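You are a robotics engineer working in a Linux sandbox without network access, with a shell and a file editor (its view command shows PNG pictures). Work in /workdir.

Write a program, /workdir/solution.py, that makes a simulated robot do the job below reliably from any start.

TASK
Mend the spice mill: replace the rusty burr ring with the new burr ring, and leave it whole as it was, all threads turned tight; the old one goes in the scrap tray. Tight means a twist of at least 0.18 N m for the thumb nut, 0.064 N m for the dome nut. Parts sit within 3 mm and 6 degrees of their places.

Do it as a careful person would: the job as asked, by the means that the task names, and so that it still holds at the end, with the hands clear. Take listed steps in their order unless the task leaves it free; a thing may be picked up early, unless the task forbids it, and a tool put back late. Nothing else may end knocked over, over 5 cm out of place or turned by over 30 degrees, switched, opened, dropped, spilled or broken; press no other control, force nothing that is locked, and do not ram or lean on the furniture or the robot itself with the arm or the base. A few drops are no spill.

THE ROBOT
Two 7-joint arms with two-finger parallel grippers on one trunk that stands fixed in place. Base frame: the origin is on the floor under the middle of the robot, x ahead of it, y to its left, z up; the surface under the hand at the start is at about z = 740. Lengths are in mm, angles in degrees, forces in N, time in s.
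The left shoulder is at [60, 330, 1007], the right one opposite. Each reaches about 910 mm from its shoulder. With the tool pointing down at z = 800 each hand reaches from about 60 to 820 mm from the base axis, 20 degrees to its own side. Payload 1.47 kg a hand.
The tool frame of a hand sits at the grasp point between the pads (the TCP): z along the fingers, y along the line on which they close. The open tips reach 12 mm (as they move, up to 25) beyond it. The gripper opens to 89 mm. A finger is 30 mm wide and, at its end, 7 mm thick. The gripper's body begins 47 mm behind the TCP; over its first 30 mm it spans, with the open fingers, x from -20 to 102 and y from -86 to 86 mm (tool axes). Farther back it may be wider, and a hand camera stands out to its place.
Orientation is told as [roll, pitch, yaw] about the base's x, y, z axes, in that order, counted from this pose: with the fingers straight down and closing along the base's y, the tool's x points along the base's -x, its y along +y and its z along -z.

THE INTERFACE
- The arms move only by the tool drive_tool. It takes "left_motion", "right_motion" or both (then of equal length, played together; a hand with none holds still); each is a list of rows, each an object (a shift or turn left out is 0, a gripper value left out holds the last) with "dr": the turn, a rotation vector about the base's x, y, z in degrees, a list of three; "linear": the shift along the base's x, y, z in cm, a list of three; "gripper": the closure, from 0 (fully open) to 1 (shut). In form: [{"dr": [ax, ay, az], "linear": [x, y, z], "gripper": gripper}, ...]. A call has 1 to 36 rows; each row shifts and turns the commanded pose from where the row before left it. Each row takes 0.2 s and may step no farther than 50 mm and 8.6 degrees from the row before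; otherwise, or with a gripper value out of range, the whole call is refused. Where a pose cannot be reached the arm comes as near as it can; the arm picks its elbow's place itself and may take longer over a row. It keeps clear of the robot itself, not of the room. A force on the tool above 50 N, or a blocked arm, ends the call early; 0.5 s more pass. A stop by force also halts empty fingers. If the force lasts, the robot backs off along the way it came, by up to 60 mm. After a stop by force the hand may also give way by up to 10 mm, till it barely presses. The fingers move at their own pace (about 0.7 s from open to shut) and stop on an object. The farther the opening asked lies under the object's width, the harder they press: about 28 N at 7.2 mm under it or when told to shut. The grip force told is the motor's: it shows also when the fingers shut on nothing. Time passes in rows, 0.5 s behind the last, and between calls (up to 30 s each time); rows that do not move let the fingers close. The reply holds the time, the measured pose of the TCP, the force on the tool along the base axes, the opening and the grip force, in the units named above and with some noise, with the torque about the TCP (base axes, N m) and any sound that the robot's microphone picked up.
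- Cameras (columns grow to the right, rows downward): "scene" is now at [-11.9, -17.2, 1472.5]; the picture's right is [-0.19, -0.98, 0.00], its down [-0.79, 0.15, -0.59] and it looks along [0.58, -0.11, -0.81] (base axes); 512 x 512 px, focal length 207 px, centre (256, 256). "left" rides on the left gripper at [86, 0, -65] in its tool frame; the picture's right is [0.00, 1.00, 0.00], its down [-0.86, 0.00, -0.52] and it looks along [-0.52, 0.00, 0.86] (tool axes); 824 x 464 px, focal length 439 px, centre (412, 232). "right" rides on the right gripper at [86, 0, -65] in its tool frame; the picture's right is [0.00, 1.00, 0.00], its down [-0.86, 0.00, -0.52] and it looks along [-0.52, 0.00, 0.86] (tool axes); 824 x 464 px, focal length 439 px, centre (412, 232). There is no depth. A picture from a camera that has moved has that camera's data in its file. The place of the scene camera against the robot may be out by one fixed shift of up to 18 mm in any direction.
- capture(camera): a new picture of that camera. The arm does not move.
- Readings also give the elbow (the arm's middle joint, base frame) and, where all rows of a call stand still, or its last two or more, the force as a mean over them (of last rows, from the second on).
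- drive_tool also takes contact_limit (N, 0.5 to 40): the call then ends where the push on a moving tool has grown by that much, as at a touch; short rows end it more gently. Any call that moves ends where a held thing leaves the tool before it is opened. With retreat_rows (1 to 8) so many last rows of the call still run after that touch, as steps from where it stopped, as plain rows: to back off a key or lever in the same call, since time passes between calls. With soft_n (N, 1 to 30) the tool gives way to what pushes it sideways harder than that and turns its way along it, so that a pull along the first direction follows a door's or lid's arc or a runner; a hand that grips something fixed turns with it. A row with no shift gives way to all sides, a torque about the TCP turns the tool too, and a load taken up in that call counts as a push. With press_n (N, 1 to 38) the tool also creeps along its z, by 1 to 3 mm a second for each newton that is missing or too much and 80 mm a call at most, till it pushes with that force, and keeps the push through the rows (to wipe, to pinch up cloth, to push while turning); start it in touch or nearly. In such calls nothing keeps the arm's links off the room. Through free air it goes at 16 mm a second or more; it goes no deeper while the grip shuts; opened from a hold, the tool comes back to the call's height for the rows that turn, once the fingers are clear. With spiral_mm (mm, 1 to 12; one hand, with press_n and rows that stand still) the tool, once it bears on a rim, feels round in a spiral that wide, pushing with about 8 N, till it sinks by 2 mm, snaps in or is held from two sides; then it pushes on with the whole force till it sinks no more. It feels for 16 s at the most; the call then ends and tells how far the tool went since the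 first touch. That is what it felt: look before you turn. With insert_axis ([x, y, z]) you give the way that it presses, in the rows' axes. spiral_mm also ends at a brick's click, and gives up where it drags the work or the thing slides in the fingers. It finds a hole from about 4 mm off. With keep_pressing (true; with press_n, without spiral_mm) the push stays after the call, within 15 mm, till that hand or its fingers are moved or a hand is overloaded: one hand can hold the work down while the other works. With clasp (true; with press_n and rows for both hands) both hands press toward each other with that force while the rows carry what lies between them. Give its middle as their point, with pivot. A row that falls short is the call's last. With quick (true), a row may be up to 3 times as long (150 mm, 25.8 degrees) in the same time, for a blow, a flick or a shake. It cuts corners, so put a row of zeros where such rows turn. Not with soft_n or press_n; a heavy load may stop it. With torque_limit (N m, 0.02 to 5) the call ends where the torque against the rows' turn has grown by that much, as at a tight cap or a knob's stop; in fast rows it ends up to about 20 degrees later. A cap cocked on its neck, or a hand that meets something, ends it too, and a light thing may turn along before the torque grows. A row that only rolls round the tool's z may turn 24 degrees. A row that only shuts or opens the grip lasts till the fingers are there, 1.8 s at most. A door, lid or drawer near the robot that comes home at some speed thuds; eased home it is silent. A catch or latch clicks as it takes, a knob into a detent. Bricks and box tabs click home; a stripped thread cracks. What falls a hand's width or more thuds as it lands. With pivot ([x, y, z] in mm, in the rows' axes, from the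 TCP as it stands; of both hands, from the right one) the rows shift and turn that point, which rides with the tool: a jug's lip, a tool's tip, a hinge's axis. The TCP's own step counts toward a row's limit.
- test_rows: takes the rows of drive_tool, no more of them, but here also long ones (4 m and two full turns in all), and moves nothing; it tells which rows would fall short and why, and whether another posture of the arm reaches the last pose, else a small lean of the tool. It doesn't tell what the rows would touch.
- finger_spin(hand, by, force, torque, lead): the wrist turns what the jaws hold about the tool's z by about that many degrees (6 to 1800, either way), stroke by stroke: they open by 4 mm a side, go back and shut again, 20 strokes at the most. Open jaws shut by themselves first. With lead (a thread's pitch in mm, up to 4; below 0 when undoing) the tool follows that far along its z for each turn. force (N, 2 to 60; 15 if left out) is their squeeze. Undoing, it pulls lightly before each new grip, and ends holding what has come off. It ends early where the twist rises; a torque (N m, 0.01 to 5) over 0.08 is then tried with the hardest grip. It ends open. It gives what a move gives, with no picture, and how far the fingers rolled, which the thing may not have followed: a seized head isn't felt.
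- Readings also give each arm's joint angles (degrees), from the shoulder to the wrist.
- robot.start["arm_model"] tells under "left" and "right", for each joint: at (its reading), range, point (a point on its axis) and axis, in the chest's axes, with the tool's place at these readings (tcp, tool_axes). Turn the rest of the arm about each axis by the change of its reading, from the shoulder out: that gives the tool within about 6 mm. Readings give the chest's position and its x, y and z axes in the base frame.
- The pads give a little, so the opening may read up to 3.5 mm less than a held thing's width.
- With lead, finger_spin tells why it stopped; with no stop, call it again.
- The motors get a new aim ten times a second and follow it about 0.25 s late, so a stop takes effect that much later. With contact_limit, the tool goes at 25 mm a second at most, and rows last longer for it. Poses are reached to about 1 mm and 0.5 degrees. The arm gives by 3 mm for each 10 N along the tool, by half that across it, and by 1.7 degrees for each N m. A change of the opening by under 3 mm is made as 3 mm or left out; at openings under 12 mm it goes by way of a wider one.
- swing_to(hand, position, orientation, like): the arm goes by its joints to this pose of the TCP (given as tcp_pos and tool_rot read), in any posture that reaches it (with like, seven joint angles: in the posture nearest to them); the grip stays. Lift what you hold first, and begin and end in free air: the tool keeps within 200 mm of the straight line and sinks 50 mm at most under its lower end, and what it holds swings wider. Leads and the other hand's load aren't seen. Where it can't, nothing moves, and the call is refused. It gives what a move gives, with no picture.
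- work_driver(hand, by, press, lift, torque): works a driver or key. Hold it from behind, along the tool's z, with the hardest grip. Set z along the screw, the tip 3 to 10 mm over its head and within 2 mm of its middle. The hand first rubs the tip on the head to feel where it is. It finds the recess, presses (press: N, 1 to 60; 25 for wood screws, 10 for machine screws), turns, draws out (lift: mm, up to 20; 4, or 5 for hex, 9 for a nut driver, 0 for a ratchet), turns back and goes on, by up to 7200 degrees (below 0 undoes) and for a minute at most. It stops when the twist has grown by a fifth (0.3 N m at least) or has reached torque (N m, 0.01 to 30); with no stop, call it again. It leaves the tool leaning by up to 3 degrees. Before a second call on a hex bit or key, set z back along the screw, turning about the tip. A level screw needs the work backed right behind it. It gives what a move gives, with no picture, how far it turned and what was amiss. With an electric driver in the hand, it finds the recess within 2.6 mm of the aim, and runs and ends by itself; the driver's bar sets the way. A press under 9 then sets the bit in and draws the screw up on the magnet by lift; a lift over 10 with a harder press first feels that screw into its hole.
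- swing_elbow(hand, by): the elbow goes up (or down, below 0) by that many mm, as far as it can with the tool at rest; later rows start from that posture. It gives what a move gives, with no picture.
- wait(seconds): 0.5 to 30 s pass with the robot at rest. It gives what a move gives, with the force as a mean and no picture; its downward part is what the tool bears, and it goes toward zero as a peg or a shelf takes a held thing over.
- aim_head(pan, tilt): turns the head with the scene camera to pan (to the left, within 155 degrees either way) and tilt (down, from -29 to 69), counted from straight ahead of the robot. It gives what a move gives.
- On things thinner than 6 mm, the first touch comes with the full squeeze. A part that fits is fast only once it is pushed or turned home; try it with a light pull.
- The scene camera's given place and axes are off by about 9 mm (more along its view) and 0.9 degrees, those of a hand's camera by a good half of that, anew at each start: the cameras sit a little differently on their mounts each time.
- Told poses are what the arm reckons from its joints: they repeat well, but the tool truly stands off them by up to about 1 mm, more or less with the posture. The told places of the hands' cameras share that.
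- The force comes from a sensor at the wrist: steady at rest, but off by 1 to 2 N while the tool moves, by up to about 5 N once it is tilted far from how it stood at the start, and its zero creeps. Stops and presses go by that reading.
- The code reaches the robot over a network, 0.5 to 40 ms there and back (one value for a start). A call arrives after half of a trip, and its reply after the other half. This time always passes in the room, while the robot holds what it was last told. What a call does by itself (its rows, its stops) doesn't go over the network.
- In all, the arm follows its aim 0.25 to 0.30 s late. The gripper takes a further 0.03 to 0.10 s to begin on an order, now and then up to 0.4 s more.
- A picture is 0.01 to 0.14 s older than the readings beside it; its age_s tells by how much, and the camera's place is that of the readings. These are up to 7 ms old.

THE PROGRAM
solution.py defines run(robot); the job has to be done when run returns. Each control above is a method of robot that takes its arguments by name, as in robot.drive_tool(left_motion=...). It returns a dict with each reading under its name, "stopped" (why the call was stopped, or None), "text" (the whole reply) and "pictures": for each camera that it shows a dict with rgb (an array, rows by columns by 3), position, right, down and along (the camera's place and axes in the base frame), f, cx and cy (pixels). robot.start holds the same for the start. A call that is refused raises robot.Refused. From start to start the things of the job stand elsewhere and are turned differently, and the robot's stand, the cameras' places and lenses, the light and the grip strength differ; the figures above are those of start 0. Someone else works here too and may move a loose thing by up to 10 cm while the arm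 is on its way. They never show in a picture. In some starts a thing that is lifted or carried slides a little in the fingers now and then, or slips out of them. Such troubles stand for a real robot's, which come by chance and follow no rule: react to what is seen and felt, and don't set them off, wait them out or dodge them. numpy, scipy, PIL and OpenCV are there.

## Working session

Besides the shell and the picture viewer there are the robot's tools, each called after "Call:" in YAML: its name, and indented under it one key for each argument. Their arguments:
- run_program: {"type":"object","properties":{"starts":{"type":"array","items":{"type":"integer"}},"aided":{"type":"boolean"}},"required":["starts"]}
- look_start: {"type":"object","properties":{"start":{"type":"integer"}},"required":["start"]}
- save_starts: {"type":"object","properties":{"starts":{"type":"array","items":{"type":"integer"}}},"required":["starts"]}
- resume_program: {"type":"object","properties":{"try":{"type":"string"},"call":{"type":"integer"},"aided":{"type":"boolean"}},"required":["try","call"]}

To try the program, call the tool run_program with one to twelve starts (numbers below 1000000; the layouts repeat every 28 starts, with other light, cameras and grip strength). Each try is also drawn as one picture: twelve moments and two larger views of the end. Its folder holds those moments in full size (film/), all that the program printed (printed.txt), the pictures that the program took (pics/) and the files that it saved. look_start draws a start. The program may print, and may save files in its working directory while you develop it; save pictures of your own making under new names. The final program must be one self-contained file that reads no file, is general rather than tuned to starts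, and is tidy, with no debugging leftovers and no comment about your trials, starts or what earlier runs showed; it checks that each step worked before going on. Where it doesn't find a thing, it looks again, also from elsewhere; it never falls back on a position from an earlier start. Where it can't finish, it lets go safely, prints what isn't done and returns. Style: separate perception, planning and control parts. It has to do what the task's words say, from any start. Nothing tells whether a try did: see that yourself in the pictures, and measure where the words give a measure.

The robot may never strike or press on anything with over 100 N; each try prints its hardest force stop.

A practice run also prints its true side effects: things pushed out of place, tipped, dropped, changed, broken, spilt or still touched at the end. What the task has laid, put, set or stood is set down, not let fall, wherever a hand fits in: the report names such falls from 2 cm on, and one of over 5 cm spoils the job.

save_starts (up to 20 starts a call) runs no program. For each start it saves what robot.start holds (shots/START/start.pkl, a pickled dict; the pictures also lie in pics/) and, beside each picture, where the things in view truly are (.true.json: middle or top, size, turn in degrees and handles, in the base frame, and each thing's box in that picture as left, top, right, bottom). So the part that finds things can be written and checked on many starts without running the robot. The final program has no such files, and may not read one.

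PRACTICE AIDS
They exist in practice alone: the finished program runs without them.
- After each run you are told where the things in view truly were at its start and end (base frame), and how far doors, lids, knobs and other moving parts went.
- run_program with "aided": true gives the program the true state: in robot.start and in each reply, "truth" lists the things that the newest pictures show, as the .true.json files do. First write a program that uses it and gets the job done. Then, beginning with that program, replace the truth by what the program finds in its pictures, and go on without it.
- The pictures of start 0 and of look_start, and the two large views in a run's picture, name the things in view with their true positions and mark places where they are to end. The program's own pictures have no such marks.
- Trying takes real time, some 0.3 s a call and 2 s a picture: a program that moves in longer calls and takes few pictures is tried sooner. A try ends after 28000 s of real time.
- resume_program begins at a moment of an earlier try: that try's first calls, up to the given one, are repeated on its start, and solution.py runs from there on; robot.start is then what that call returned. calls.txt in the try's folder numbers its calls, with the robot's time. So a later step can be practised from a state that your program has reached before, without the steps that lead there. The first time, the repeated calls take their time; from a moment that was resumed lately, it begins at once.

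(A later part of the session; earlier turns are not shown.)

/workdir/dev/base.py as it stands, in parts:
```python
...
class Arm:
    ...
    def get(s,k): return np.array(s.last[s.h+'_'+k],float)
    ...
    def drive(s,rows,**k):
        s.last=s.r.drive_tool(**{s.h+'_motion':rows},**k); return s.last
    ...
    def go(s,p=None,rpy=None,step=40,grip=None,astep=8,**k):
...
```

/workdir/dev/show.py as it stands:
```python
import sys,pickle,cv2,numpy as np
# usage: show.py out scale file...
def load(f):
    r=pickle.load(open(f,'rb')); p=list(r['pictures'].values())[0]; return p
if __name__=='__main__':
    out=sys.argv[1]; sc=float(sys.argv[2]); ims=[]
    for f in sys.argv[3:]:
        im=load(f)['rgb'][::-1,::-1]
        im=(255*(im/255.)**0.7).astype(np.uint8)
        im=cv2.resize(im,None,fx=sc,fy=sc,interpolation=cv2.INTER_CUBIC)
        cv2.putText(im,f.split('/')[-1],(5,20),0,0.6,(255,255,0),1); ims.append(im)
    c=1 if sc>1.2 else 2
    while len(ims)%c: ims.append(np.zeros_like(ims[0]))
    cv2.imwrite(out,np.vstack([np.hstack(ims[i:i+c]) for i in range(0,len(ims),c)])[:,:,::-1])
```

Call:
run_program:
  starts: [1,4,16,17,22,26]
  aided: true

```text
start 1: the program ran to its end; ended at 54 s after 38 calls; force stops 0; side effects: none; picture: runs/014_start1/film.png
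truly, at the start (base frame, mm): spice drawer middle [555.0, 45.0, 771.0], turned -180.0 degrees; burr spindle middle [555.0, 20.0, 861.0], turned -180.0 degrees; new burr ring middle [817.0, 35.0, 753.0], turned 94.0 degrees; hopper middle [555.0, 20.0, 858.0], turned -180.0 degrees; crank handle middle [513.0, 20.0, 912.0], turned -180.0 degrees; thumb nut middle [607.0, 72.0, 833.0], turned -180.0 degrees; thumb nut middle [503.0, -32.0, 833.0], turned -180.0 degrees; dome nut middle [555.0, 20.0, 911.0], turned -180.0 degrees; rusty burr ring middle [555.0, 20.0, 823.0], turned 180.0 degrees; scrap tray top [384.0, 7.0, 744.0], turned 175.0 degrees; mill leaflet middle [575.0, -259.0, 873.0], turned -180.0 degrees; scrap tray middle [384.0, 7.0, 753.0], turned 175.0 degrees; spice mill box middle [555.0, 20.0, 790.0], turned -180.0 degrees
truly, at the end (base frame, mm): spice drawer middle [555.0, 45.0, 771.0], turned -180.0 degrees; burr spindle middle [555.0, 20.0, 861.0], turned -180.0 degrees; new burr ring middle [817.0, 35.0, 753.0], turned 94.0 degrees; hopper middle [555.0, 20.0, 858.0], turned -180.0 degrees; crank handle middle [513.0, 20.0, 912.0], turned -180.0 degrees; thumb nut middle [607.0, 72.0, 833.0], turned -180.0 degrees; thumb nut middle [503.0, -32.0, 833.0], turned -180.0 degrees; dome nut middle [555.0, 20.0, 911.0], turned -180.0 degrees; rusty burr ring middle [555.0, 20.0, 823.0], turned 180.0 degrees; scrap tray top [384.0, 7.0, 744.0], turned 175.0 degrees; spice mill box middle [555.0, 20.0, 790.0], turned -180.0 degrees; mill leaflet middle [575.0, -259.0, 873.0], turned -180.0 degrees; scrap tray middle [384.0, 7.0, 753.0], turned 175.0 degrees
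ap 88.7 0.1 j7 126.7 None
  err [-0.1 -0.7  0.1] [ 84.3  17.3 -61.9 105.1  33.7  54.1 126.7] [ 117.   224.  1278.8]
go t 25.9 p [ 555.1   19.5 1099.2] r [-0.2  0.  27.5] F [0.3 0.  0.2] T [0.01 0.04 0.  ] gap 88.7 0.0 j7 -124.3 None
go t 29.4 p [ 330.2  380.  1119.5] r [-0.1  0.  27.6] F [ 0.4 -0.2  0. ] T [0.02 0.06 0.  ] gap 88.7 0.1 j7 -140.3 None
go t 32.4 p [ 555.9   20.6 1000.1] r [ -0.2 -20.    5.3] F [ 0.3 -0.1  0.1] T [0.04 0.04 0.  ] gap 88.7 0.1 j7 -143.9 None
  err [0.9 0.6 0.1] [  59.2   14.4  -23.   100.6   -6.8   49.4 -143.9] [ 138.8 -237.9 1279. ]
go t 33.9 p [554.4  19.6 975.2] r [ 0.3  0.  -9.7] F [ 0.3 -0.1  0.1] T [0.03 0.04 0.  ] gap 88.7 0.1 j7 -141.9 None
  err [-0.6 -0.4  0.2] [  52.8   28.4  -23.8   79.8   11.8   74.  -141.9] [ 187.2 -198.1 1241.9]
go t 36.8 p [555.8  18.9 975.6] r [ -0.1   0.2 -99.7] F [ 0.2 -0.2 -0.2] T [ 0.04  0.03 -0.01] gap 88.7 0.0 j7 -56.2 None
  err [ 0.8 -1.1  0.6] [ 61.6  31.4 -36.9  79.   19.1  75.7 -56.2] [ 177.1 -179.1 1235.1]
go t 37.6 p [555.5  20.1 974.3] r [  0.1  -0.2 -99.6] F [ 0.4 -0.1 -0.2] T [ 0.03  0.06 -0.01] gap 88.7 0.1 j7 -55.9 None
  err [ 0.5  0.1 -0.7] [ 0.1  -0.2   0.14]
go t 38.5 p [554.8  20.2 975. ] r [  0.    0.  -99.9] F [ 0.2  0.3 -0.1] T [ 0.    0.04 -0.02] gap 88.7 0.1 j7 -56.4 None
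  err [-0.2  0.2  0. ] [ 0.    0.   -0.16]
go t 39.3 p [554.7  20.1 975. ] r [  0.   -0.1 -99.8] F [ 0.5 -0.1  0. ] T [ 0.02  0.08 -0.01] gap 88.7 0.1 j7 -56.4 None
  err [-0.3  0.1  0. ] [ 0.   -0.1  -0.06]
go t 41.2 p [554.3  19.7 980.7] r [   0.    30.4 -144.7] F [ 0.1 -0.3 -0.2] T [0.06 0.   0.01] gap 88.7 0.0 j7 -14.2 None
  err [-0.7 -0.3  0.7] [ 84.7  12.3 -51.  117.   20.1  25.8 -14.2] [ 109.  -240.  1285.9]
go t 43.2 p [555.9  20.3 974. ] r [  0.   -0.4 170.2] F [ 0.4 -0.2  0.1] T [ 0.04  0.06 -0.01] gap 88.7 0.1 j7 29.2 None
  err [ 0.9  0.3 -1. ] [ 69.4  36.6 -50.2  77.6  28.1  78.9  29.2] [ 168.8 -155.8 1222.1]
go t 46.1 p [554.2  20.2 975.9] r [ 0.  -0.1 80.4] F [ 0.1  0.1 -0.1] T [0.   0.02 0.  ] gap 88.7 0.1 j7 113.1 None
  err [-0.8  0.2  0.9] [ 77.4  43.9 -66.   77.3  39.8  83.3 113.1] [ 155.  -127.2 1202.8]
go t 47.3 p [ 555.    19.5 1050.3] r [ 0.   0.3 80.6] F [ 0.2  0.  -0.1] T [ 0.    0.04 -0.01] gap 88.7 0.0 j7 116.3 None
  err [ 0.  -0.5  0.3] [ 71.1  42.1 -64.9  63.4  37.2  94.6 116.3] [ 173.9 -144.  1208.9]
go t 54.2 p [ 555.    19.6 1100.7] r [  0.   -0.2 -25. ] F [ 0.4 -0.2 -0.2] T [ 0.04  0.06 -0.01] gap 88.7 0.1 j7 -125.4 None
wall 1798699349.081586 57.762476682662964

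start 4: the program ran to its end; ended at 54 s after 38 calls; force stops 0; side effects: none; picture: runs/014_start4/film.png
truly, at the start (base frame, mm): spice drawer middle [655.0, -5.0, 771.0], turned -180.0 degrees; burr spindle middle [655.0, -30.0, 861.0], turned -180.0 degrees; new burr ring middle [812.0, -72.0, 753.0], turned 75.0 degrees; hopper middle [655.0, -30.0, 858.0], turned -180.0 degrees; crank handle middle [613.0, -30.0, 912.0], turned -180.0 degrees; thumb nut middle [707.0, 22.0, 833.0], turned -180.0 degrees; thumb nut middle [603.0, -82.0, 833.0], turned -180.0 degrees; dome nut middle [655.0, -30.0, 911.0], turned -180.0 degrees; rusty burr ring middle [655.0, -30.0, 823.0], turned 180.0 degrees; scrap tray top [460.0, -88.0, 744.0], turned 176.0 degrees; scrap tray middle [460.0, -88.0, 753.0], turned 176.0 degrees; spice mill box middle [655.0, -30.0, 790.0], turned -180.0 degrees
truly, at the end (base frame, mm): spice drawer middle [655.0, -5.0, 771.0], turned -180.0 degrees; burr spindle middle [655.0, -30.0, 861.0], turned -180.0 degrees; new burr ring middle [812.0, -72.0, 753.0], turned 75.0 degrees; hopper middle [655.0, -30.0, 858.0], turned -180.0 degrees; crank handle middle [613.0, -30.0, 912.0], turned -180.0 degrees; thumb nut middle [707.0, 22.0, 833.0], turned -180.0 degrees; thumb nut middle [603.0, -82.0, 833.0], turned -180.0 degrees; dome nut middle [655.0, -30.0, 911.0], turned -180.0 degrees; rusty burr ring middle [655.0, -30.0, 823.0], turned 180.0 degrees; scrap tray top [460.0, -88.0, 744.0], turned 176.0 degrees; spice mill box middle [655.0, -30.0, 790.0], turned -180.0 degrees; mill leaflet middle [675.0, -309.0, 873.0], turned -180.0 degrees; scrap tray middle [460.0, -88.0, 753.0], turned 176.0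 degrees
e
  err [-0.8  0.1 -1.2] [ 57.3  40.1 -46.4  71.4  44.5  67.1 127. ] [ 209.   168.2 1207.9]
go t 22.7 p [ 638.4  -20.4 1020.6] r [   0.2  -15.9 -117.2] F [0.3 0.5 0.5] T [-0.04  0.02  0.  ] gap 88.9 0.1 j7 86.6 None
go t 27.0 p [ 330.5  379.5 1119.7] r [   0.2  -15.8 -117.2] F [0.1 0.3 0.3] T [-0.03  0.    0.01] gap 88.9 0.1 j7 71.7 None
go t 30.9 p [ 655.1  -29.3 1001.1] r [ -0.1 -20.1  -3. ] F [-0.3  0.  -0.4] T [ 0.   -0.08  0.  ] gap 88.9 0.2 j7 -158.6 None
  err [0.1 0.7 1.1] [  65.6   33.5  -48.3   83.3   17.8   55.6 -158.6] [ 175. -172. 1232.]
go t 32.5 p [655.7 -30.8 974.7] r [  0.    0.  -18.4] F [ 0.2 -0.2 -0.4] T [0.03 0.03 0.  ] gap 88.9 0.1 j7 -146.2 None
  err [ 0.7 -0.8 -0.3] [  44.9   49.3  -39.4   50.7   28.8   87.7 -146.2] [ 260.  -178.  1167.1]
go t 35.4 p [654.1 -29.  974.5] r [   0.1   -0.1 -108.3] F [0.1 0.  0.2] T [-0.01  0.02  0.  ] gap 88.9 0.1 j7 -59.7 None
  err [-0.9  1.  -0.5] [ 49.8  53.1 -52.9  50.2  39.5  90.7 -59.7] [ 256.  -164.1 1157. ]
go t 36.2 p [655.2 -30.  975.4] r [   0.1   -0.1 -108.1] F [0.4 0.1 0.1] T [-0.02  0.06  0.  ] gap 88.9 0.0 j7 -59.9 None
  err [0.2 0.  0.4] [ 0.1  -0.1   0.14]
go t 37.7 p [655.3 -30.2 974.4] r [   0.     0.4 -108.6] F [-0.2 -0.3 -0.1] T [ 0.04 -0.04  0.  ] gap 88.9 0.0 j7 -59.8 None
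  err [ 0.3 -0.2 -0.6] [ 0.    0.4  -0.36]
go t 38.5 p [654.2 -30.  974.4] r [   0.1   -0.1 -108.1] F [ 0.1 -0.2  0.1] T [0.03 0.02 0.  ] gap 88.9 0.1 j7 -60.0 None
  err [-0.8  0.  -0.6] [ 0.1  -0.1   0.14]
go t 40.5 p [655.8 -30.6 980.5] r [  -0.3   29.8 -153.4] F [-1.  -0.1 -0.5] T [ 0.02 -0.17 -0.04] gap 88.9 0.1 j7 -32.6 None
  err [ 0.8 -0.6  0.5] [ 80.5  38.  -67.   98.3  54.1  43.  -32.6] [ 140.1 -144.  1225.1]
go t 42.4 p [653.6 -27.5 975. ] r [  0.    0.3 162. ] F [-0.7  0.6 -0.3] T [-0.02 -0.08  0.01] gap 88.9 0.0 j7 27.6 None
  err [-1.4  2.5  0. ] [ 52.6  56.6 -62.8  49.8  48.   93.4  27.6] [ 254.2 -154.1 1148.1]
go t 45.4 p [655.3 -31.2 974.8] r [-0.1 -0.1 71.8] F [-0.1  0.  -0.2] T [-0.01 -0.01 -0.01] gap 88.9 0.2 j7 115.8 None
  err [ 0.3 -1.2 -0.2] [ 53.6  59.5 -70.1  49.5  54.6  95.9 115.8] [ 254.9 -148.9 1139.9]
go t 46.6 p [ 629.1  -44.  1050. ] r [-0.2 -0.1 71.8] F [ 0.3 -0.2 -0.2] T [ 0.02  0.04 -0.01] gap 88.9 0.1 j7 115.9 None
  err [ 0.89 -0.49  0.  ] [ 54.7  54.  -75.   47.2  53.8 103.9 115.9] [ 243.  -158.8 1168. ]
go t 53.5 p [ 600.1  -56.6 1101.2] r [  0.2   0.1 -33.2] F [ 0.2 -0.1 -0.2] T [ 0.    0.03 -0.01] gap 88.9 0.2 j7 -131.1 None
wall 1798699327.1147845 60.363487005233765

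start 16: the program ran to its end; ended at 54 s after 38 calls; force stops 0; side effects: none; picture: runs/014_start16/film.png
truly, at the start (base frame, mm): spice drawer middle [705.0, 195.0, 771.0], turned -180.0 degrees; new burr ring middle [860.0, 195.0, 753.0], turned -179.0 degrees; hopper middle [705.0, 170.0, 858.0], turned -180.0 degrees; crank handle middle [663.0, 170.0, 912.0], turned -180.0 degrees; thumb nut middle [757.0, 222.0, 833.0], turned -180.0 degrees; thumb nut middle [653.0, 118.0, 833.0], turned -180.0 degrees; dome nut middle [704.0, 170.0, 911.0], turned -180.0 degrees; scrap tray top [516.0, 74.0, 744.0], turned -169.0 degrees; scrap tray middle [516.0, 74.0, 753.0], turned -169.0 degrees; mill leaflet middle [725.0, -108.0, 873.0], turned -180.0 degrees
truly, at the end (base frame, mm): burr spindle middle [705.0, 170.0, 861.0], turned -180.0 degrees; new burr ring middle [860.0, 195.0, 753.0], turned -179.0 degrees; hopper middle [705.0, 170.0, 858.0], turned -180.0 degrees; crank handle middle [663.0, 170.0, 912.0], turned -180.0 degrees; thumb nut middle [757.0, 222.0, 833.0], turned -180.0 degrees; thumb nut middle [653.0, 118.0, 833.0], turned -180.0 degrees; dome nut middle [704.0, 170.0, 911.0], turned -180.0 degrees; rusty burr ring middle [705.0, 170.0, 823.0], turned -180.0 degrees; scrap tray top [516.0, 74.0, 744.0], turned -169.0 degrees; scrap tray middle [516.0, 74.0, 753.0], turned -169.0 degrees; mill leaflet middle [725.0, -108.0, 873.0], turned -180.0 degrees; spice mill box middle [705.0, 170.0, 790.0], turned -180.0 degrees
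0.1] [ 58.6  54.4 -82.8  79.5  71.8  81.3 116.1] [ 230.   151.2 1172. ]
go t 23.5 p [ 688.6  173.9 1026.4] r [   0.1  -14.6 -119.6] F [0.3 0.1 0.1] T [-0.02  0.03  0.01] gap 88.8 0.0 j7 63.0 None
go t 26.7 p [ 329.3  379.1 1119.9] r [   0.2  -14.5 -119.5] F [ 0.4 -0.1  0. ] T [0.01 0.06 0.  ] gap 88.8 0.0 j7 12.7 None
go t 30.6 p [645.2 124.1 999.7] r [ -0.1 -19.6   7.8] F [ 0.9  0.3 -0.3] T [-0.04  0.09 -0.01] gap 88.8 0.1 j7 -148.6 None
  err [-0.52  0.05 -0.3 ] [  47.9   47.2  -14.7   49.6    0.6   67.4 -148.6] [ 237.1 -154.  1168.9]
go t 32.8 p [591.   80.6 975.6] r [ 0.  -0.4 -7.4] F [ 0.1 -0.2 -0.1] T [ 0.02  0.01 -0.01] gap 88.8 0.1 j7 -138.2 None
  err [ 0.6  -0.56  0.6 ] [  43.5   46.   -12.    49.4    8.3   85.  -138.2] [ 246.1 -168.2 1173.9]
go t 35.8 p [590.9  80.6 974. ] r [  0.3  -0.1 -97.2] F [ 0.1 -0.1 -0.3] T [0.02 0.02 0.  ] gap 88.8 0.1 j7 -52.2 None
  err [ 0.5  -0.56 -1.  ] [ 49.5  47.8 -25.4  48.8  18.4  86.3 -52.2] [ 239.  -155.  1169.1]
go t 36.6 p [589.9  81.  974.6] r [ -0.4   0.3 -97.1] F [-0.1 -0.1 -0.4] T [ 0.01 -0.01  0.  ] gap 88.8 0.1 j7 -52.4 None
  err [-0.5  -0.16 -0.4 ] [-0.4   0.3   0.12]
go t 37.5 p [590.7  81.  975.2] r [  0.2  -0.1 -97.1] F [ 0.1 -0.3 -0.1] T [0.04 0.   0.  ] gap 88.8 0.1 j7 -52.1 None
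  err [ 0.3  -0.16  0.2 ] [ 0.2  -0.1   0.12]
go t 38.3 p [590.7  81.1 975.3] r [  0.2  -0.1 -97.1] F [ 0.  -0.1 -0.3] T [ 0.01 -0.01  0.  ] gap 88.8 0.0 j7 -52.1 None
  err [ 0.3  -0.06  0.3 ] [ 0.2  -0.1   0.12]
go t 40.3 p [692.5 161.8 980.2] r [  -0.5   29.7 -142.6] F [-0.3  0.3  0.2] T [-0.05 -0.02 -0.05] gap 88.8 0.1 j7 -11.7 None
  err [-0.64  0.99  0.2 ] [ 52.2  55.1 -32.3  48.7  32.6  52.6 -11.7] [ 244.8 -136.9 1138.1]
go t 43.2 p [590.4  81.7 976. ] r [  0.1   0.3 173.2] F [-0.1 -0.4 -0.3] T [ 0.06 -0.02  0.  ] gap 88.8 0.1 j7 33.9 None
  err [-0.    0.54  1.  ] [ 54.7  50.9 -39.1  47.3  29.   88.9  33.9] [ 233.  -141.9 1159.9]
go t 46.2 p [590.1  81.6 974.3] r [-0.1  0.  82.6] F [-0.1 -0.5 -0.5] T [ 0.06 -0.02  0.01] gap 88.8 0.1 j7 121.5 None
  err [-0.3   0.44 -0.7 ] [ 58.4  54.  -50.4  47.   38.5  91.3 121.5] [ 229.  -133.1 1152.2]
go t 47.4 p [ 563.4   59.1 1049.6] r [-0.1  0.  82.7] F [ 0.3 -0.5 -0.2] T [ 0.05  0.03 -0.01] gap 88.8 0.0 j7 120.6 None
  err [ 0.66 -0.62 -0.4 ] [ 61.8  46.7 -55.3  48.6  37.1  98.1 120.6] [ 208.1 -144.2 1186. ]
go t 54.4 p [ 536.9   39.9 1101.9] r [  0.2  -0.2 -22. ] F [ 0.5 -0.2 -0.1] T [0.03 0.08 0.  ] gap 88.8 0.0 j7 -124.4 None
wall 1798699326.6899195 59.98301076889038

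start 17: the program ran to its end; ended at 57 s after 38 calls; force stops 0; side effects: none; picture: runs/014_start17/film.png
truly, at the start (base frame, mm): spice drawer middle [605.0, 145.0, 771.0], turned -180.0 degrees; burr spindle middle [605.0, 120.0, 861.0], turned -180.0 degrees; new burr ring middle [609.0, 272.0, 753.0], turned 59.0 degrees; hopper middle [605.0, 120.0, 858.0], turned -180.0 degrees; crank handle middle [563.0, 120.0, 912.0], turned -180.0 degrees; thumb nut middle [657.0, 172.0, 833.0], turned -180.0 degrees; thumb nut middle [553.0, 68.0, 833.0], turned -180.0 degrees; dome nut middle [605.0, 120.0, 911.0], turned -180.0 degrees; rusty burr ring middle [605.0, 120.0, 823.0], turned 180.0 degrees; scrap tray top [438.0, 44.0, 744.0], turned -89.0 degrees; spice mill box middle [605.0, 120.0, 790.0], turned -180.0 degrees; scrap tray middle [438.0, 44.0, 753.0], turned -89.0 degrees; mill leaflet middle [658.0, -146.0, 873.0], turned 180.0 degrees
truly, at the end (base frame, mm): spice drawer middle [605.0, 145.0, 771.0], turned -180.0 degrees; burr spindle middle [605.0, 120.0, 861.0], turned -180.0 degrees; new burr ring middle [609.0, 272.0, 753.0], turned 59.0 degrees; hopper middle [605.0, 120.0, 858.0], turned -180.0 degrees; crank handle middle [563.0, 120.0, 912.0], turned -180.0 degrees; thumb nut middle [657.0, 172.0, 833.0], turned -180.0 degrees; thumb nut middle [553.0, 68.0, 833.0], turned -180.0 degrees; dome nut middle [605.0, 120.0, 911.0], turned -180.0 degrees; rusty burr ring middle [605.0, 120.0, 823.0], turned 180.0 degrees; scrap tray top [438.0, 44.0, 744.0], turned -89.0 degrees; spice mill box middle [605.0, 120.0, 790.0], turned -180.0 degrees; mill leaflet middle [658.0, -146.0, 873.0], turned 180.0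 degrees; scrap tray middle [438.0, 44.0, 753.0], turned -89.0 degrees
  err [ 0.9  0.5 -0.2] [ 143.2  -16.5 -119.9  106.5   -5.9   47.8  152.2] [ 174.2  359.1 1280. ]
go t 26.9 p [ 605.4  120.5 1097.8] r [-0.1 -0.3 38.8] F [ 0.1  0.  -0.1] T [ 0.    0.02 -0.01] gap 88.8 0.0 j7 -95.0 None
go t 29.5 p [ 330.2  379.2 1119.8] r [-0.2 -0.5 39. ] F [-0.2 -0.5 -0.2] T [ 0.07 -0.02  0.01] gap 88.8 0.1 j7 -92.8 None
go t 33.8 p [ 604.7  118.8 1001.2] r [ -0.1 -20.    9.8] F [ 0.2  0.  -0.1] T [0.   0.02 0.  ] gap 88.8 0.1 j7 -148.4 None
  err [-0.3 -1.2  1.2] [  53.6   35.7  -17.    69.    -0.6   59.4 -148.4] [ 198.1 -169.  1216.1]
go t 36.0 p [578.4  98.9 973.8] r [ 0.   0.2 -5.5] F [0.  0.  0.2] T [0.02 0.   0.01] gap 88.8 0.0 j7 -138.7 None
  err [ 0.39  1.18 -1.2 ] [  45.6   47.5  -13.3   47.2    9.9   86.3 -138.7] [ 243.9 -159.9 1166.9]
go t 39.0 p [578.   97.4 975.6] r [ -0.1   0.1 -95.8] F [0.2 0.4 0.2] T [-0.04  0.02  0.  ] gap 88.8 0.1 j7 -52.5 None
  err [-0.01 -0.32  0.6 ] [ 52.   48.9 -28.1  47.4  20.9  87.5 -52.5] [ 234.  -146.9 1164.9]
go t 39.8 p [578.8  97.  974.4] r [  0.2  -0.4 -95.3] F [0.  0.3 0.1] T [-0.03 -0.01  0.  ] gap 88.8 0.1 j7 -52.9 None
  err [ 0.79 -0.72 -0.6 ] [ 0.2  -0.4   0.15]
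go t 40.5 p [577.6  98.4 975.4] r [ -0.1   0.  -95.2] F [0.2 0.  0.1] T [0.01 0.02 0.  ] gap 88.8 0.1 j7 -53.0 None
  err [-0.41  0.68  0.4 ] [-0.1   0.    0.25]
go t 41.3 p [577.6  97.9 974.1] r [ -0.1   0.  -95.8] F [ 0.2  0.1 -0.1] T [-0.01  0.03  0.01] gap 88.8 0.1 j7 -52.5 None
  err [-0.41  0.18 -0.9 ] [-0.1   0.   -0.35]
go t 43.4 p [604.9 120.3 980.4] r [  -0.2   30.3 -140.5] F [ 0.1 -0.3 -0.3] T [0.06 0.02 0.03] gap 88.8 0.1 j7 -17.8 None
  err [-0.1  0.3  0.4] [ 68.4  31.3 -35.7  90.   29.5  35.6 -17.8] [ 158.  -166.1 1234.9]
go t 45.4 p [577.7  98.6 975.4] r [  0.1  -0.3 174.9] F [-0.2  0.3  0. ] T [-0.01 -0.02  0.01] gap 88.8 0.1 j7 33.7 None
  err [-0.31  0.88  0.4 ] [ 56.1  52.2 -40.4  45.3  31.   90.5  33.7] [ 230.8 -137.  1155. ]
go t 48.4 p [578.7  96.4 974.5] r [ 0.2  0.  84.2] F [ 0.1  0.1 -0.1] T [-0.01  0.01  0.01] gap 88.8 0.1 j7 121.2 None
  err [ 0.69 -1.32 -0.5 ] [ 59.9  54.7 -51.8  46.1  40.1  92.3 121.2] [ 225.  -127.  1149.9]
go t 49.6 p [ 551.5   74.4 1050.5] r [-0.2  0.2 84.5] F [ 0.2  0.3 -0.1] T [-0.03  0.02  0.01] gap 88.8 0.2 j7 121.2 None
  err [ 0.48 -1.03  0.5 ] [ 62.8  46.4 -53.6  48.   35.8  98.1 121.2] [ 204.  -141.9 1186.9]
go t 56.7 p [ 528.7   55.9 1098.1] r [  0.2  -0.2 -20.2] F [0.2 0.1 0. ] T [-0.01  0.03  0.  ] gap 88.8 0.0 j7 -125.1 None
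wall 1798699328.5622602 61.85206604003906

start 22: the program ran to its end; ended at 56 s after 38 calls; force stops 0; side effects: none; picture: runs/014_start22/film.png
truly, at the start (base frame, mm): spice drawer middle [505.0, 95.0, 771.0], turned -180.0 degrees; burr spindle middle [505.0, 70.0, 861.0], turned -180.0 degrees; new burr ring middle [673.0, -29.0, 753.0], turned 39.0 degrees; hopper middle [505.0, 70.0, 858.0], turned -180.0 degrees; crank handle middle [463.0, 70.0, 912.0], turned -180.0 degrees; thumb nut middle [557.0, 122.0, 833.0], turned -180.0 degrees; thumb nut middle [453.0, 18.0, 833.0], turned -180.0 degrees; dome nut middle [504.0, 70.0, 911.0], turned -180.0 degrees; rusty burr ring middle [505.0, 70.0, 823.0], turned 180.0 degrees; scrap tray top [329.0, 36.0, 744.0], turned 171.0 degrees; mill leaflet middle [567.0, -190.0, 873.0], turned -179.0 degrees; spice mill box middle [505.0, 70.0, 790.0], turned -180.0 degrees; scrap tray middle [329.0, 36.0, 753.0], turned 171.0 degrees
truly, at the end (base frame, mm): spice drawer middle [505.0, 95.0, 771.0], turned -180.0 degrees; burr spindle middle [505.0, 70.0, 861.0], turned -180.0 degrees; new burr ring middle [673.0, -29.0, 753.0], turned 39.0 degrees; hopper middle [505.0, 70.0, 858.0], turned -180.0 degrees; crank handle middle [463.0, 70.0, 912.0], turned -180.0 degrees; thumb nut middle [557.0, 122.0, 833.0], turned -180.0 degrees; thumb nut middle [453.0, 18.0, 833.0], turned -180.0 degrees; dome nut middle [504.0, 70.0, 911.0], turned -180.0 degrees; rusty burr ring middle [505.0, 70.0, 823.0], turned 180.0 degrees; scrap tray top [329.0, 36.0, 744.0], turned 171.0 degrees; spice mill box middle [505.0, 70.0, 790.0], turned -180.0 degrees; mill leaflet middle [567.0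, -190.0, 873.0], turned -179.0 degrees; scrap tray middle [329.0, 36.0, 753.0], turned 171.0 degrees
gap 89.0 0.1 j7 141.9 None
  err [-0.7 -0.5 -0.3] [ 76.2  -5.8 -48.2 121.6   8.8  46.  141.9] [  99.1  334.1 1301.9]
go t 25.8 p [ 505.    69.  1098.4] r [ 0.  -0.1 29.4] F [-0.1  0.4  0.1] T [-0.03  0.    0.01] gap 89.0 0.0 j7 -122.7 None
go t 28.9 p [ 331.5  380.1 1119.8] r [ 0.  -0.1 29.6] F [0.1 0.2 0. ] T [-0.01  0.02  0.  ] gap 89.0 0.0 j7 -132.2 None
go t 32.0 p [ 506.3   69.9 1000.7] r [  0.1 -20.   11.8] F [-0.2  0.2  0.1] T [-0.04 -0.04 -0.02] gap 89.0 0.0 j7 -141.1 None
  err [ 1.3 -0.1  0.7] [  55.2   11.9  -11.   102.7  -11.1   49.2 -141.1] [ 132.  -244.9 1283. ]
go t 33.6 p [503.9  70.1 974.6] r [ 0.   0.  -2.9] F [ 0.1 -0.3 -0.4] T [0.04 0.01 0.  ] gap 89.0 0.1 j7 -137.6 None
  err [-1.1  0.1 -0.4] [  49.4   25.3   -9.6   82.3    4.3   72.7 -137.6] [ 179.1 -205.2 1250.4]
go t 37.3 p [505.6  69.7 975.1] r [ -0.1   0.2 -93. ] F [-0.4  0.  -0.5] T [ 0.   -0.06  0.  ] gap 89.0 0.1 j7 -52.2 None
  err [ 0.6 -0.3  0.1] [ 60.9  27.2 -25.2  81.8  12.   73.5 -52.2] [ 165.1 -186.9 1246.2]
go t 38.8 p [504.7  69.8 973.6] r [ -0.1  -0.3 -93. ] F [0.4 0.1 0.2] T [-0.02  0.05  0.  ] gap 89.0 0.0 j7 -51.9 None
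  err [-0.3 -0.2 -1.4] [-0.1  -0.3   0.05]
go t 40.1 p [505.4  70.5 975.7] r [  0.2   0.  -93.1] F [ 0.7 -0.1 -0.3] T [0.02 0.09 0.01] gap 89.0 0.2 j7 -51.9 None
  err [0.4 0.5 0.7] [ 0.2   0.   -0.05]
go t 40.8 p [504.3  69.5 974.6] r [  0.1   0.  -93.1] F [ 0.4  0.2 -0.4] T [-0.02  0.06  0.  ] gap 89.0 0.0 j7 -51.9 None
  err [-0.7 -0.5 -0.4] [ 0.1   0.   -0.05]
go t 42.8 p [506.1  70.6 981.2] r [  -0.4   30.2 -138.2] F [-0.1  0.3  0.4] T [-0.06  0.02 -0.03] gap 89.0 0.1 j7 -6.6 None
  err [1.1 0.6 1.2] [ 71.6   7.6 -30.2 118.8   9.1  24.6  -6.6] [ 112.  -259.1 1291. ]
go t 44.7 p [503.8  70.2 974.8] r [  0.1   0.  177.2] F [ 0.2 -0.4 -0.2] T [ 0.07  0.02 -0.01] gap 89.0 0.0 j7 34.7 None
  err [-1.2  0.2 -0.2] [ 68.5  29.2 -35.5  81.8  17.   74.6  34.7] [ 153.9 -174.  1242. ]
go t 47.8 p [505.7  69.8 974.8] r [ 0.  -0.3 86.9] F [-0.3 -0.1  0.2] T [ 0.03 -0.05 -0.01] gap 89.0 0.0 j7 118.9 None
  err [ 0.7 -0.2 -0.2] [ 78.8  34.7 -52.   81.2  27.6  77.2 118.9] [ 138.1 -149.  1230.3]
go t 48.8 p [ 504.6   70.  1049.8] r [-0.2  0.1 86.8] F [ 0.2 -0.1 -0.4] T [0.04 0.02 0.  ] gap 89.0 0.1 j7 121.3 None
  err [-0.4  0.  -0.2] [ 74.7  33.9 -51.5  68.2  25.7  89.1 121.3] [ 150.  -157.3 1231.8]
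go t 55.8 p [ 504.7   70.  1100.8] r [  0.4  -0.1 -18.1] F [ 0.3 -0.2  0.1] T [0.04 0.04 0.01] gap 89.0 0.1 j7 -122.2 None
wall 1798699351.4267688 59.52548789978027

start 26: the program ran to its end; ended at 51 s after 38 calls; force stops 0; side effects: none; picture: runs/014_start26/film.png
truly, at the start (base frame, mm): spice drawer middle [655.0, 95.0, 771.0], turned -180.0 degrees; burr spindle middle [655.0, 70.0, 861.0], turned -180.0 degrees; new burr ring middle [649.0, -55.0, 753.0], turned 75.0 degrees; hopper middle [655.0, 70.0, 858.0], turned -180.0 degrees; crank handle middle [613.0, 70.0, 912.0], turned -180.0 degrees; thumb nut middle [707.0, 122.0, 833.0], turned -180.0 degrees; thumb nut middle [603.0, 18.0, 833.0], turned -180.0 degrees; dome nut middle [655.0, 70.0, 911.0], turned -180.0 degrees; rusty burr ring middle [655.0, 70.0, 823.0], turned -180.0 degrees; scrap tray top [476.0, 10.0, 744.0], turned 150.0 degrees; scrap tray middle [476.0, 10.0, 753.0], turned 150.0 degrees; mill leaflet middle [675.0, -208.0, 873.0], turned -180.0 degrees
truly, at the end (base frame, mm): spice drawer middle [655.0, 95.0, 771.0], turned -180.0 degrees; burr spindle middle [655.0, 70.0, 861.0], turned -180.0 degrees; new burr ring middle [649.0, -55.0, 753.0], turned 75.0 degrees; hopper middle [655.0, 70.0, 858.0], turned -180.0 degrees; crank handle middle [613.0, 70.0, 912.0], turned -180.0 degrees; thumb nut middle [707.0, 122.0, 833.0], turned -180.0 degrees; thumb nut middle [603.0, 18.0, 833.0], turned -180.0 degrees; dome nut middle [655.0, 70.0, 911.0], turned -180.0 degrees; rusty burr ring middle [655.0, 70.0, 823.0], turned -180.0 degrees; scrap tray top [476.0, 10.0, 744.0], turned 150.0 degrees; spice mill box middle [655.0, 70.0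, 790.0], turned -180.0 degrees; scrap tray middle [476.0, 10.0, 753.0], turned 150.0 degrees; mill leaflet middle [675.0, -208.0, 873.0], turned -180.0 degrees
 None
  err [-0.9  0.  -0.5] [ 67.   37.8 -65.3  86.1  52.2  67.4 120.1] [ 180.9  167.  1224.9]
go t 22.3 p [ 640.9   76.2 1032.7] r [   0.1  -13.7 -141.3] F [-0.3  0.3 -0.1] T [-0.04 -0.03  0.03] gap 88.7 0.1 j7 54.4 None
go t 25.4 p [ 329.5  380.1 1120.1] r [   0.4  -13.4 -141.3] F [-0.2  0.1 -0.2] T [-0.02 -0.01  0.02] gap 88.7 0.1 j7 53.7 None
go t 29.0 p [ 655.6   69.2 1000.9] r [ -0.1 -19.9   4. ] F [-0.1 -0.3  0.4] T [0.   0.01 0.03] gap 88.7 0.1 j7 -152.6 None
  err [ 0.6 -0.8  0.9] [  53.7   40.8  -28.2   63.6    9.    61.8 -152.6] [ 214.  -162.  1199.1]
go t 30.6 p [616.9  45.  973.8] r [  0.2  -0.3 -11.3] F [0. 0. 0.] T [0. 0. 0.] gap 88.7 0.1 j7 -141.5 None
  err [-0.75  0.11 -1.2 ] [  45.2   47.3  -24.1   49.6   17.5   85.6 -141.5] [ 249.9 -169.1 1171. ]
go t 33.6 p [618.2  45.1 975.8] r [   0.     0.2 -101. ] F [ 0.  -0.2  0. ] T [ 0.02  0.   -0.01] gap 88.7 0.1 j7 -55.3 None
  err [0.55 0.21 0.8 ] [ 49.6  50.7 -36.8  46.8  27.8  88.8 -55.3] [ 248.  -156.8 1160. ]
go t 34.3 p [618.4  45.2 974.6] r [   0.     0.2 -100.8] F [-0.1 -0.2  0. ] T [ 0.03 -0.03  0.  ] gap 88.7 0.1 j7 -55.5 None
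  err [ 0.75  0.31 -0.4 ] [0.   0.2  0.29]
go t 35.1 p [617.1  44.9 974.7] r [   0.1   -0.3 -101.3] F [ 0.1 -0.3  0.2] T [0.04 0.01 0.  ] gap 88.7 0.0 j7 -54.8 None
  err [-0.55  0.01 -0.3 ] [ 0.1  -0.3  -0.21]
go t 35.9 p [617.2  44.8 975.3] r [   0.     0.2 -101.3] F [0.2 0.1 0.3] T [-0.02  0.03  0.  ] gap 88.7 0.0 j7 -55.1 None
  err [-0.45 -0.09  0.3 ] [ 0.    0.2  -0.21]
go t 37.9 p [655.8  69.2 980.3] r [   0.    29.8 -146.1] F [0. 0. 0.] T [-0.04  0.01  0.01] gap 88.7 0.1 j7 -23.2 None
  err [ 0.8 -0.8  0.3] [ 69.1  38.  -47.2  85.2  41.   41.4 -23.2] [ 170.  -148.9 1216. ]
go t 40.0 p [617.9  45.  974.9] r [  0.1   0.1 169.3] F [ 0.1 -0.1 -0.1] T [0.02 0.01 0.  ] gap 88.7 0.1 j7 31.0 None
  err [ 0.25  0.11 -0.1 ] [ 54.2  54.5 -50.7  46.   39.   91.9  31. ] [ 244.  -144.9 1150. ]
go t 43.0 p [617.5  46.2 974.8] r [-0.3  0.  78.7] F [0. 0. 0.] T [0.   0.01 0.  ] gap 88.7 0.0 j7 119.4 None
  err [-0.15  1.31 -0.2 ] [ 56.9  57.6 -60.7  45.8  47.4  94.2 119.4] [ 240.8 -136.2 1141.9]
go t 44.2 p [ 589.3   24.1 1049.7] r [ 0.  -0.1 78.9] F [ 0.  -0.3 -0.5] T [0.03 0.01 0.  ] gap 88.7 0.0 j7 118.8 None
  err [ 0.69 -1.27 -0.3 ] [ 59.4  49.3 -62.4  47.6  43.1 100.3 118.8] [ 221.  -149.  1179.1]
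go t 51.2 p [ 563.5    9.  1101.3] r [  0.3  -0.1 -26.1] F [ 0.1 -0.1  0. ] T [ 0.03  0.02 -0.01] gap 88.7 0.2 j7 -127.5 None
wall 1798699323.0465267 56.24820399284363
```

```bash
cd /workdir; ls runs; grep -h wall runs/01[4-9]*/printed.txt
```

```text
003_start0
004_start0
005_start0
006_start0
007_start0
008_start0
009_start0
010_start0
011_start0
012_start0
013_start0
014_start1
014_start16
014_start17
014_start22
014_start26
014_start4
wall 1798699291.3191094 /workdir/runs/014_start1 True 2
wall 1798699349.081586 57.762476682662964
wall 1798699266.706909 /workdir/runs/014_start16 True 2
wall 1798699326.6899195 59.98301076889038
wall 1798699266.7101943 /workdir/runs/014_start17 True 2
wall 1798699328.5622602 61.85206604003906
wall 1798699291.9012814 /workdir/runs/014_start22 True 2
wall 1798699351.4267688 59.52548789978027
wall 1798699266.798323 /workdir/runs/014_start26 True 2
wall 1798699323.0465267 56.24820399284363
wall 1798699266.7512975 /workdir/runs/014_start4 True 2
wall 1798699327.1147845 60.363487005233765
```

```bash
cd /workdir; cat > dev/e12.py <<'E'
def run(robot):
    f=open('log.txt','w')
    import builtins
    builtins.print=lambda *a,_p=print,**k:_p(*a,file=f,flush=True)
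    a=Arm(robot); a.go([330,380,1120]); b=Arm(robot,'right'); b.go([330,-380,1120]); a.last=b.last
    a.go([560,120,1020],[0,0,180])
    p0=a.get('tcp_pos')
    def show(t): print(t,a.last['time'],a.get('tcp_pos')-p0,a.get('tool_rot'),a.get('finger_gap'))
    for i in range(5): a.drive([{}]); show('zero')
    for i in range(3): a.last=robot.wait(seconds=0.5); show('wait')
    for d in (0.2,-0.2,0.5,-0.5):
        for i in range(6): a.drive([{'linear':[d/10,0,0]}]); show('x%g'%d)
    for d in (0.3,-0.3):
        for i in range(6): a.drive([{'linear':[0,d/10,0]},{},{}]); show('y%g'%d)
    for i in range(6):
        a.drive([{'linear':[0,0,2]},{'linear':[0,0,-1]},{'linear':[0,0,-1]}]); show('updown')
    for i in range(6):
        a.drive([{'linear':[0,0,2]}]);a.drive([{'linear':[0,0,-.4]}]*5); show('updown slow')
    for i in range(4):
        a.drive([{'dr':[0,0,20]}]*4); show('roll+'); a.drive([{'dr':[0,0,-20]}]*4); show('roll-')
    for i in range(4):
        a.drive([{'gripper':0.6}]); show('g'); a.drive([{'gripper':0.8}]); show('g')
    for i in range(3):
        a.drive([{'gripper':0.6,'dr':[0,0,.01]}]); show('gt'); a.drive([{'gripper':0.8,'dr':[0,0,-.01]}]); show('gt')
    c=robot.capture(camera='left')['pictures']['left']; print(c['position'],c['right'],c['down'],c['along'],c['f'])
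    print(robot.test_rows(left_motion=[{'linear':[30,0,0]}]))
    print(robot.test_rows(left_motion=[{'linear':[3,0,0]}]))
E
cat dev/base.py dev/e12.py > solution.py
```

```text
(no output)
```

Call:
run_program:
  starts: [12]
  aided: true

```text
start 12: the program ran to its end; ended at 92 s after 90 calls; force stops 0; side effects: none; picture: runs/015_start12/film.png
truly, at the start (base frame, mm): spice drawer middle [605.0, 145.0, 771.0], turned -180.0 degrees; burr spindle middle [605.0, 120.0, 861.0], turned -180.0 degrees; new burr ring middle [761.0, 150.0, 753.0], turned -111.0 degrees; hopper middle [605.0, 120.0, 858.0], turned -180.0 degrees; crank handle middle [563.0, 120.0, 912.0], turned -180.0 degrees; thumb nut middle [657.0, 172.0, 833.0], turned -180.0 degrees; thumb nut middle [553.0, 68.0, 833.0], turned -180.0 degrees; dome nut middle [604.0, 120.0, 911.0], turned -180.0 degrees; rusty burr ring middle [605.0, 120.0, 823.0], turned -180.0 degrees; scrap tray top [438.0, 86.0, 744.0], turned -169.0 degrees; mill leaflet middle [625.0, -158.0, 873.0], turned -180.0 degrees; spice mill box middle [605.0, 120.0, 790.0], turned -180.0 degrees; scrap tray middle [438.0, 86.0, 753.0], turned -169.0 degrees
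truly, at the end (base frame, mm): spice drawer middle [605.0, 145.0, 771.0], turned -180.0 degrees; burr spindle middle [605.0, 120.0, 861.0], turned -180.0 degrees; new burr ring middle [761.0, 150.0, 753.0], turned -111.0 degrees; hopper middle [605.0, 120.0, 858.0], turned -180.0 degrees; crank handle middle [563.0, 120.0, 912.0], turned -180.0 degrees; thumb nut middle [553.0, 68.0, 833.0], turned -180.0 degrees; dome nut middle [604.0, 120.0, 911.0], turned -180.0 degrees; rusty burr ring middle [605.0, 120.0, 823.0], turned -180.0 degrees; scrap tray top [438.0, 86.0, 744.0], turned -169.0 degrees; spice mill box middle [605.0, 120.0, 790.0], turned -180.0 degrees; scrap tray middle [438.0, 86.0, 753.0], turned -169.0 degrees; mill leaflet middle [625.0, -158.0, 873.0], turned -180.0 degrees
```

```bash
cd /workdir; cut -c1-900 runs/015*/log.txt
```

```text
go t 1.4 p [ 329.4  380.1 1119.9] r [-0.1  0.   0. ] F [-0.3 -0.2  0. ] T [ 0.03 -0.04  0.  ] gap 88.9 0.1 j7 -150.7 None
go t 4.5 p [ 330.9 -379.4 1120.2] r [0.  0.  0.1] F [-0.1  0.   0.1] T [-0.01 -0.01 -0.01] gap 88.9 0.0 j7 -171.6 None
go t 9.6 p [ 560.3  119.7 1021.3] r [  -0.2    0.1 -180. ] F [-0.1  0.   0.5] T [ 0.01 -0.01  0.  ] gap 88.9 0.0 j7 17.9 None
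zero 10.4 [-0.3 -0.2 -0.5] [ -0.2   0.1 179.8] 88.9
zero 11.1 [-0.3 -0.2 -0.5] [ -0.2   0.1 179.8] 88.9
zero 11.8 [-0.3 -0.2 -0.5] [ -0.2   0.1 179.8] 88.9
zero 12.6 [-0.3 -0.2 -0.5] [ -0.2   0.1 179.8] 88.9
zero 13.3 [-0.3 -0.2 -0.5] [ -0.2   0.1 179.8] 88.9
wait 14.3 [-0.3 -0.2 -0.5] [ -0.2   0.1 179.8] 88.9
wait 15.3 [-0.3 -0.2 -0.5] [ -0.2   0.1 179.8] 88.9
wait 16.3 [-0.3 -0.2 -0.5] [ -0.2   0.1 179.8] 88.9
x0.2 17.0 [-0.3 -0.2 -0.5] [ -0.2   0.1 179.8] 88.9
x0.2 17.8 [-0.3 -0.2 -0.5] [ -0.2   0.1 179.8] 88.9
x0.2 18.5 [-0.3 -0.2 -0.5] [ -0.2   0.1 179.8] 88.9
x0.2 19.2 [ 0.7  0.2 -0.6] [ -0.2   0.1 179.8] 88.9
x0.2 20.0 [ 0.7  0.1 -0.5] [ -0.2   0.1 179.8] 88.9
x0.2 20.7 [ 0.7  0.1 -0.5] [ -0.2   0.1 179.8] 88.9
x-0.2 21.4 [ 0.7  0.1 -0.5] [ -0.2   0.1 179.8] 88.9
x-0.2 22.2 [ 0.7  0.1 -0.5] [ -0.2   0.1 179.8] 88.9
x-0.2 22.9 [ 0.7  0.1 -0.5] [ -0.2   0.1 179.8] 88.9
x-0.2 23.6 [ 0.1 -0.1 -0.3] [ -0.2   0.1 179.8] 88.9
x-0.2 24.4 [ 0.   0.  -0.4] [ -0.2   0.1 179.8] 88.9
x-0.2 25.1 [ 0.   0.  -0.4] [ -0.2   0.1 179.8] 88.9
x0.5 25.8 [ 0.   0.  -0.4] [ -0.2   0.1 179.8] 88.9
x0.5 26.6 [ 1.   0.2 -0.5] [ -0.2   0.1 179.8] 88.9
x0.5 27.3 [ 0.9  0.1 -0.4] [ -0.2   0.1 179.8] 88.9
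x0.5 28.0 [ 1.6  0.4 -0.7] [ -0.2   0.1 179.9] 88.9
x0.5 28.8 [ 1.6  0.3 -0.6] [ -0.2   0.1 179.8] 88.9
x0.5 29.5 [ 2.5  0.4 -0.7] [ -0.2   0.1 179.9] 88.9
x-0.5 30.2 [ 2.5  0.4 -0.7] [ -0.2   0.1 179.8] 88.9
x-0.5 30.9 [ 1.7  0.2 -0.7] [ -0.2   0.1 179.8] 88.9
x-0.5 31.7 [ 1.8  0.3 -0.6] [ -0.2   0.1 179.8] 88.9
x-0.5 32.4 [ 0.7  0.  -0.4] [ -0.2   0.1 179.8] 88.9
x-0.5 33.1 [ 0.7  0.1 -0.5] [ -0.2   0.1 179.8] 88.9
x-0.5 33.9 [-0.3 -0.2 -0.6] [ -0.2   0.1 179.8] 88.9
y0.3 35.0 [-0.3 -0.1 -0.7] [ -0.2   0.1 179.8] 88.9
y0.3 36.1 [-0.4  1.  -0.6] [ -0.2   0.1 179.8] 88.9
y0.3 37.3 [-0.4  1.  -0.6] [ -0.2   0.1 179.8] 88.9
y0.3 38.4 [-0.4  1.  -0.6] [ -0.2   0.1 179.8] 88.9
y0.3 39.5 [-0.5  1.9 -0.5] [ -0.2   0.1 179.8] 88.9
y0.3 40.7 [-0.5  1.9 -0.5] [ -0.2   0.1 179.8] 88.9
y-0.3 41.8 [-0.5  1.9 -0.5] [ -0.2   0.1 179.8] 88.9
y-0.3 42.9 [-0.5  1.9 -0.5] [ -0.2   0.1 179.8] 88.9
y-0.3 44.1 [-0.5  0.8 -0.7] [ -0.2   0.1 179.8] 88.9
y-0.3 45.2 [-0.5  0.8 -0.7] [ -0.2   0.1 179.8] 88.9
y-0.3 46.3 [-0.5  0.8 -0.7] [ -0.2   0.1 179.8] 88.9
y-0.3 47.5 [-0.1  0.2 -0.7] [ -0.2   0.1 179.8] 88.9
updown 48.6 [-0.2  0.6 -0.2] [ -0.2   0.1 179.8] 88.9
updown 49.7 [-0.3 -0.4 -0.3] [ -0.2   0.1 179.8] 88.9
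updown 50.9 [-0.1  0.1  0. ] [ -0.2   0.1 179.8] 88.9
updown 52.0 [-0.2 -0.2 -0.1] [ -0.2   0.1 179.8] 88.9
updown 53.1 [-0.4 -0.2 -0.3] [ -0.2   0.1 179.8] 88.9
updown 54.3 [-0.4 -0.2 -0.2] [ -0.2   0.1 179.8] 88.9
updown slow 56.7 [-0.3  0.1  0.1] [ -0.2   0.1 179.8] 88.9
updown slow 59.0 [ 0.  -0.1 -0.4] [ -0.2   0.1 179.8] 88.9
updown slow 61.2 [-0.8  0.2 -0.1] [ -0.2   0.1 179.8] 88.9
updown slow 63.5 [-0.8  0.1 -0.4] [ -0.2   0.1 179.8] 88.9
updown slow 65.7 [-0.7  0.  -0.2] [ -0.2   0.1 179.8] 88.9
updown slow 68.0 [-0.1  0.4 -0.4] [ -0.2   0.1 179.8] 88.9
roll+ 69.3 [-0.6 -0.1 -0.4] [  0.    0.2 -99.9] 88.9
roll- 70.7 [-0.3  0.4 -0.4] [ -0.2   0.1 179.7] 88.9
roll+ 72.0 [-0.4  0.9  0.1] [   0.1    0.2 -100. ] 88.9
roll- 73.3 [-0.7  0.8  0.2] [ -0.1   0.2 179.7] 88.9
roll+ 74.7 [-0.4  0.6  0.2] [   0.1    0.2 -100. ] 88.9
roll- 76.1 [-0.7  0.3  0.3] [ -0.1   0.2 179.9] 88.9
roll+ 77.4 [-0.8  0.4 -0.1] [   0.1    0.3 -100.1] 88.9
roll- 78.8 [-0.4  0.4 -0.1] [ -0.1   0.  179.7] 88.9
g 79.9 [-0.4  0.4  0.1] [ -0.1   0.1 179.7] 36.0
g 80.8 [-0.4  0.4  0.1] [ -0.1   0.1 179.7] 17.8
g 81.8 [-0.4  0.4  0.1] [ -0.1   0.1 179.7] 36.0
g 83.1 [-0.4  0.4  0.1] [ -0.1   0.1 179.7] 17.8
g 84.0 [-0.4  0.4  0.1] [ -0.1   0.1 179.7] 36.0
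g 85.0 [-0.4  0.4  0.1] [ -0.1   0.1 179.7] 17.8
g 85.9 [-0.4  0.4  0.1] [ -0.1   0.1 179.7] 36.0
g 86.8 [-0.4  0.4  0.1] [ -0.1   0.1 179.7] 17.8
gt 87.8 [-0.4  0.4  0.1] [ -0.1   0.1 179.7] 36.0
gt 88.7 [-0.4  0.4  0.1] [ -0.1   0.1 179.7] 17.8
gt 89.6 [-0.4  0.4  0.1] [ -0.1   0.1 179.7] 36.0
gt 90.6 [-0.4  0.4  0.1] [ -0.1   0.1 179.7] 17.8
gt 91.5 [-0.4  0.4  0.1] [ -0.1   0.1 179.7] 36.0
gt 92.4 [-0.4  0.4  0.1] [ -0.1   0.1 179.7] 17.8
[ 649.1  118.4 1084.2] [-0. -1. -0.] [-0.86  0.    0.52] [-0.52  0.   -0.86] 438.8
{'stopped': None, 'text': 'left hand would fall short: row 1 (row 1: the arm is stretched; short by 164.0 mm and 0.0 degrees; no clear posture reaches the last pose from here)', 'left hand would fall short': 'row 1 (row 1: the arm is stretched; short by 164.0 mm and 0.0 degrees; no clear posture reaches the last pose from here)', 'truth': [{'name': 'spice drawer', 'centre': [605.0, 145.0, 771.0], 'size': [60.0, 126.0, 43.0], 'yaw': -180.0, 'tilt': 0, 'foot_top_z': [750.0, 793.0]}, {'name': 'burr spindle', 'centre': [605.0, 120.0, 861.0], 'size': [29.0, 29.0, 102.0], 'yaw': -180.0, 'tilt': 1, 'foot_top_z': [810.0, 913.0]}, {'name': 'new burr ring', 'centre': [761.0, 150.0, 753.0], 'size': [44.0, 51.0, 26.0], 'yaw': -111.0, 'tilt': 0, 'foot_top_z': [740.0, 766.0]}, {'name': 'hopper', 'centre': [605.0, 120.0, 858.0], 'size': [130.0, 130.0, 72.0], 'yaw': -180.0, 'tilt': 0, 'foot_top_z': [822
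{'stopped': None, 'text': 'every row is in reach', 'every row is in reach': '', 'truth': [{'name': 'spice drawer', 'centre': [605.0, 145.0, 771.0], 'size': [60.0, 126.0, 43.0], 'yaw': -180.0, 'tilt': 0, 'foot_top_z': [750.0, 793.0]}, {'name': 'burr spindle', 'centre': [605.0, 120.0, 861.0], 'size': [29.0, 29.0, 102.0], 'yaw': -180.0, 'tilt': 1, 'foot_top_z': [810.0, 913.0]}, {'name': 'new burr ring', 'centre': [761.0, 150.0, 753.0], 'size': [44.0, 51.0, 26.0], 'yaw': -111.0, 'tilt': 0, 'foot_top_z': [740.0, 766.0]}, {'name': 'hopper', 'centre': [605.0, 120.0, 858.0], 'size': [130.0, 130.0, 72.0], 'yaw': -180.0, 'tilt': 0, 'foot_top_z': [822.0, 894.0]}, {'name': 'crank handle', 'centre': [563.0, 120.0, 912.0], 'size': [102.0, 24.0, 40.0], 'yaw': -180.0, 'tilt': 3, 'foot_top_z': [890.0, 935.0]}, {'name': 'thumb nut', 'centre': [553.0, 68.0, 833.0], 'size': [26.0, 26.0, 14.0], 'yaw': -180.0
```

```bash
cd /workdir; python3 dev/show.py dev/v.png 1 runs/014_start1/left1.pkl runs/014_start4/right2.pkl runs/014_start16/left3.pkl runs/014_start17/left2.pkl runs/014_start22/right0.pkl runs/014_start26/left5.pkl
```

```text
(no output)
```

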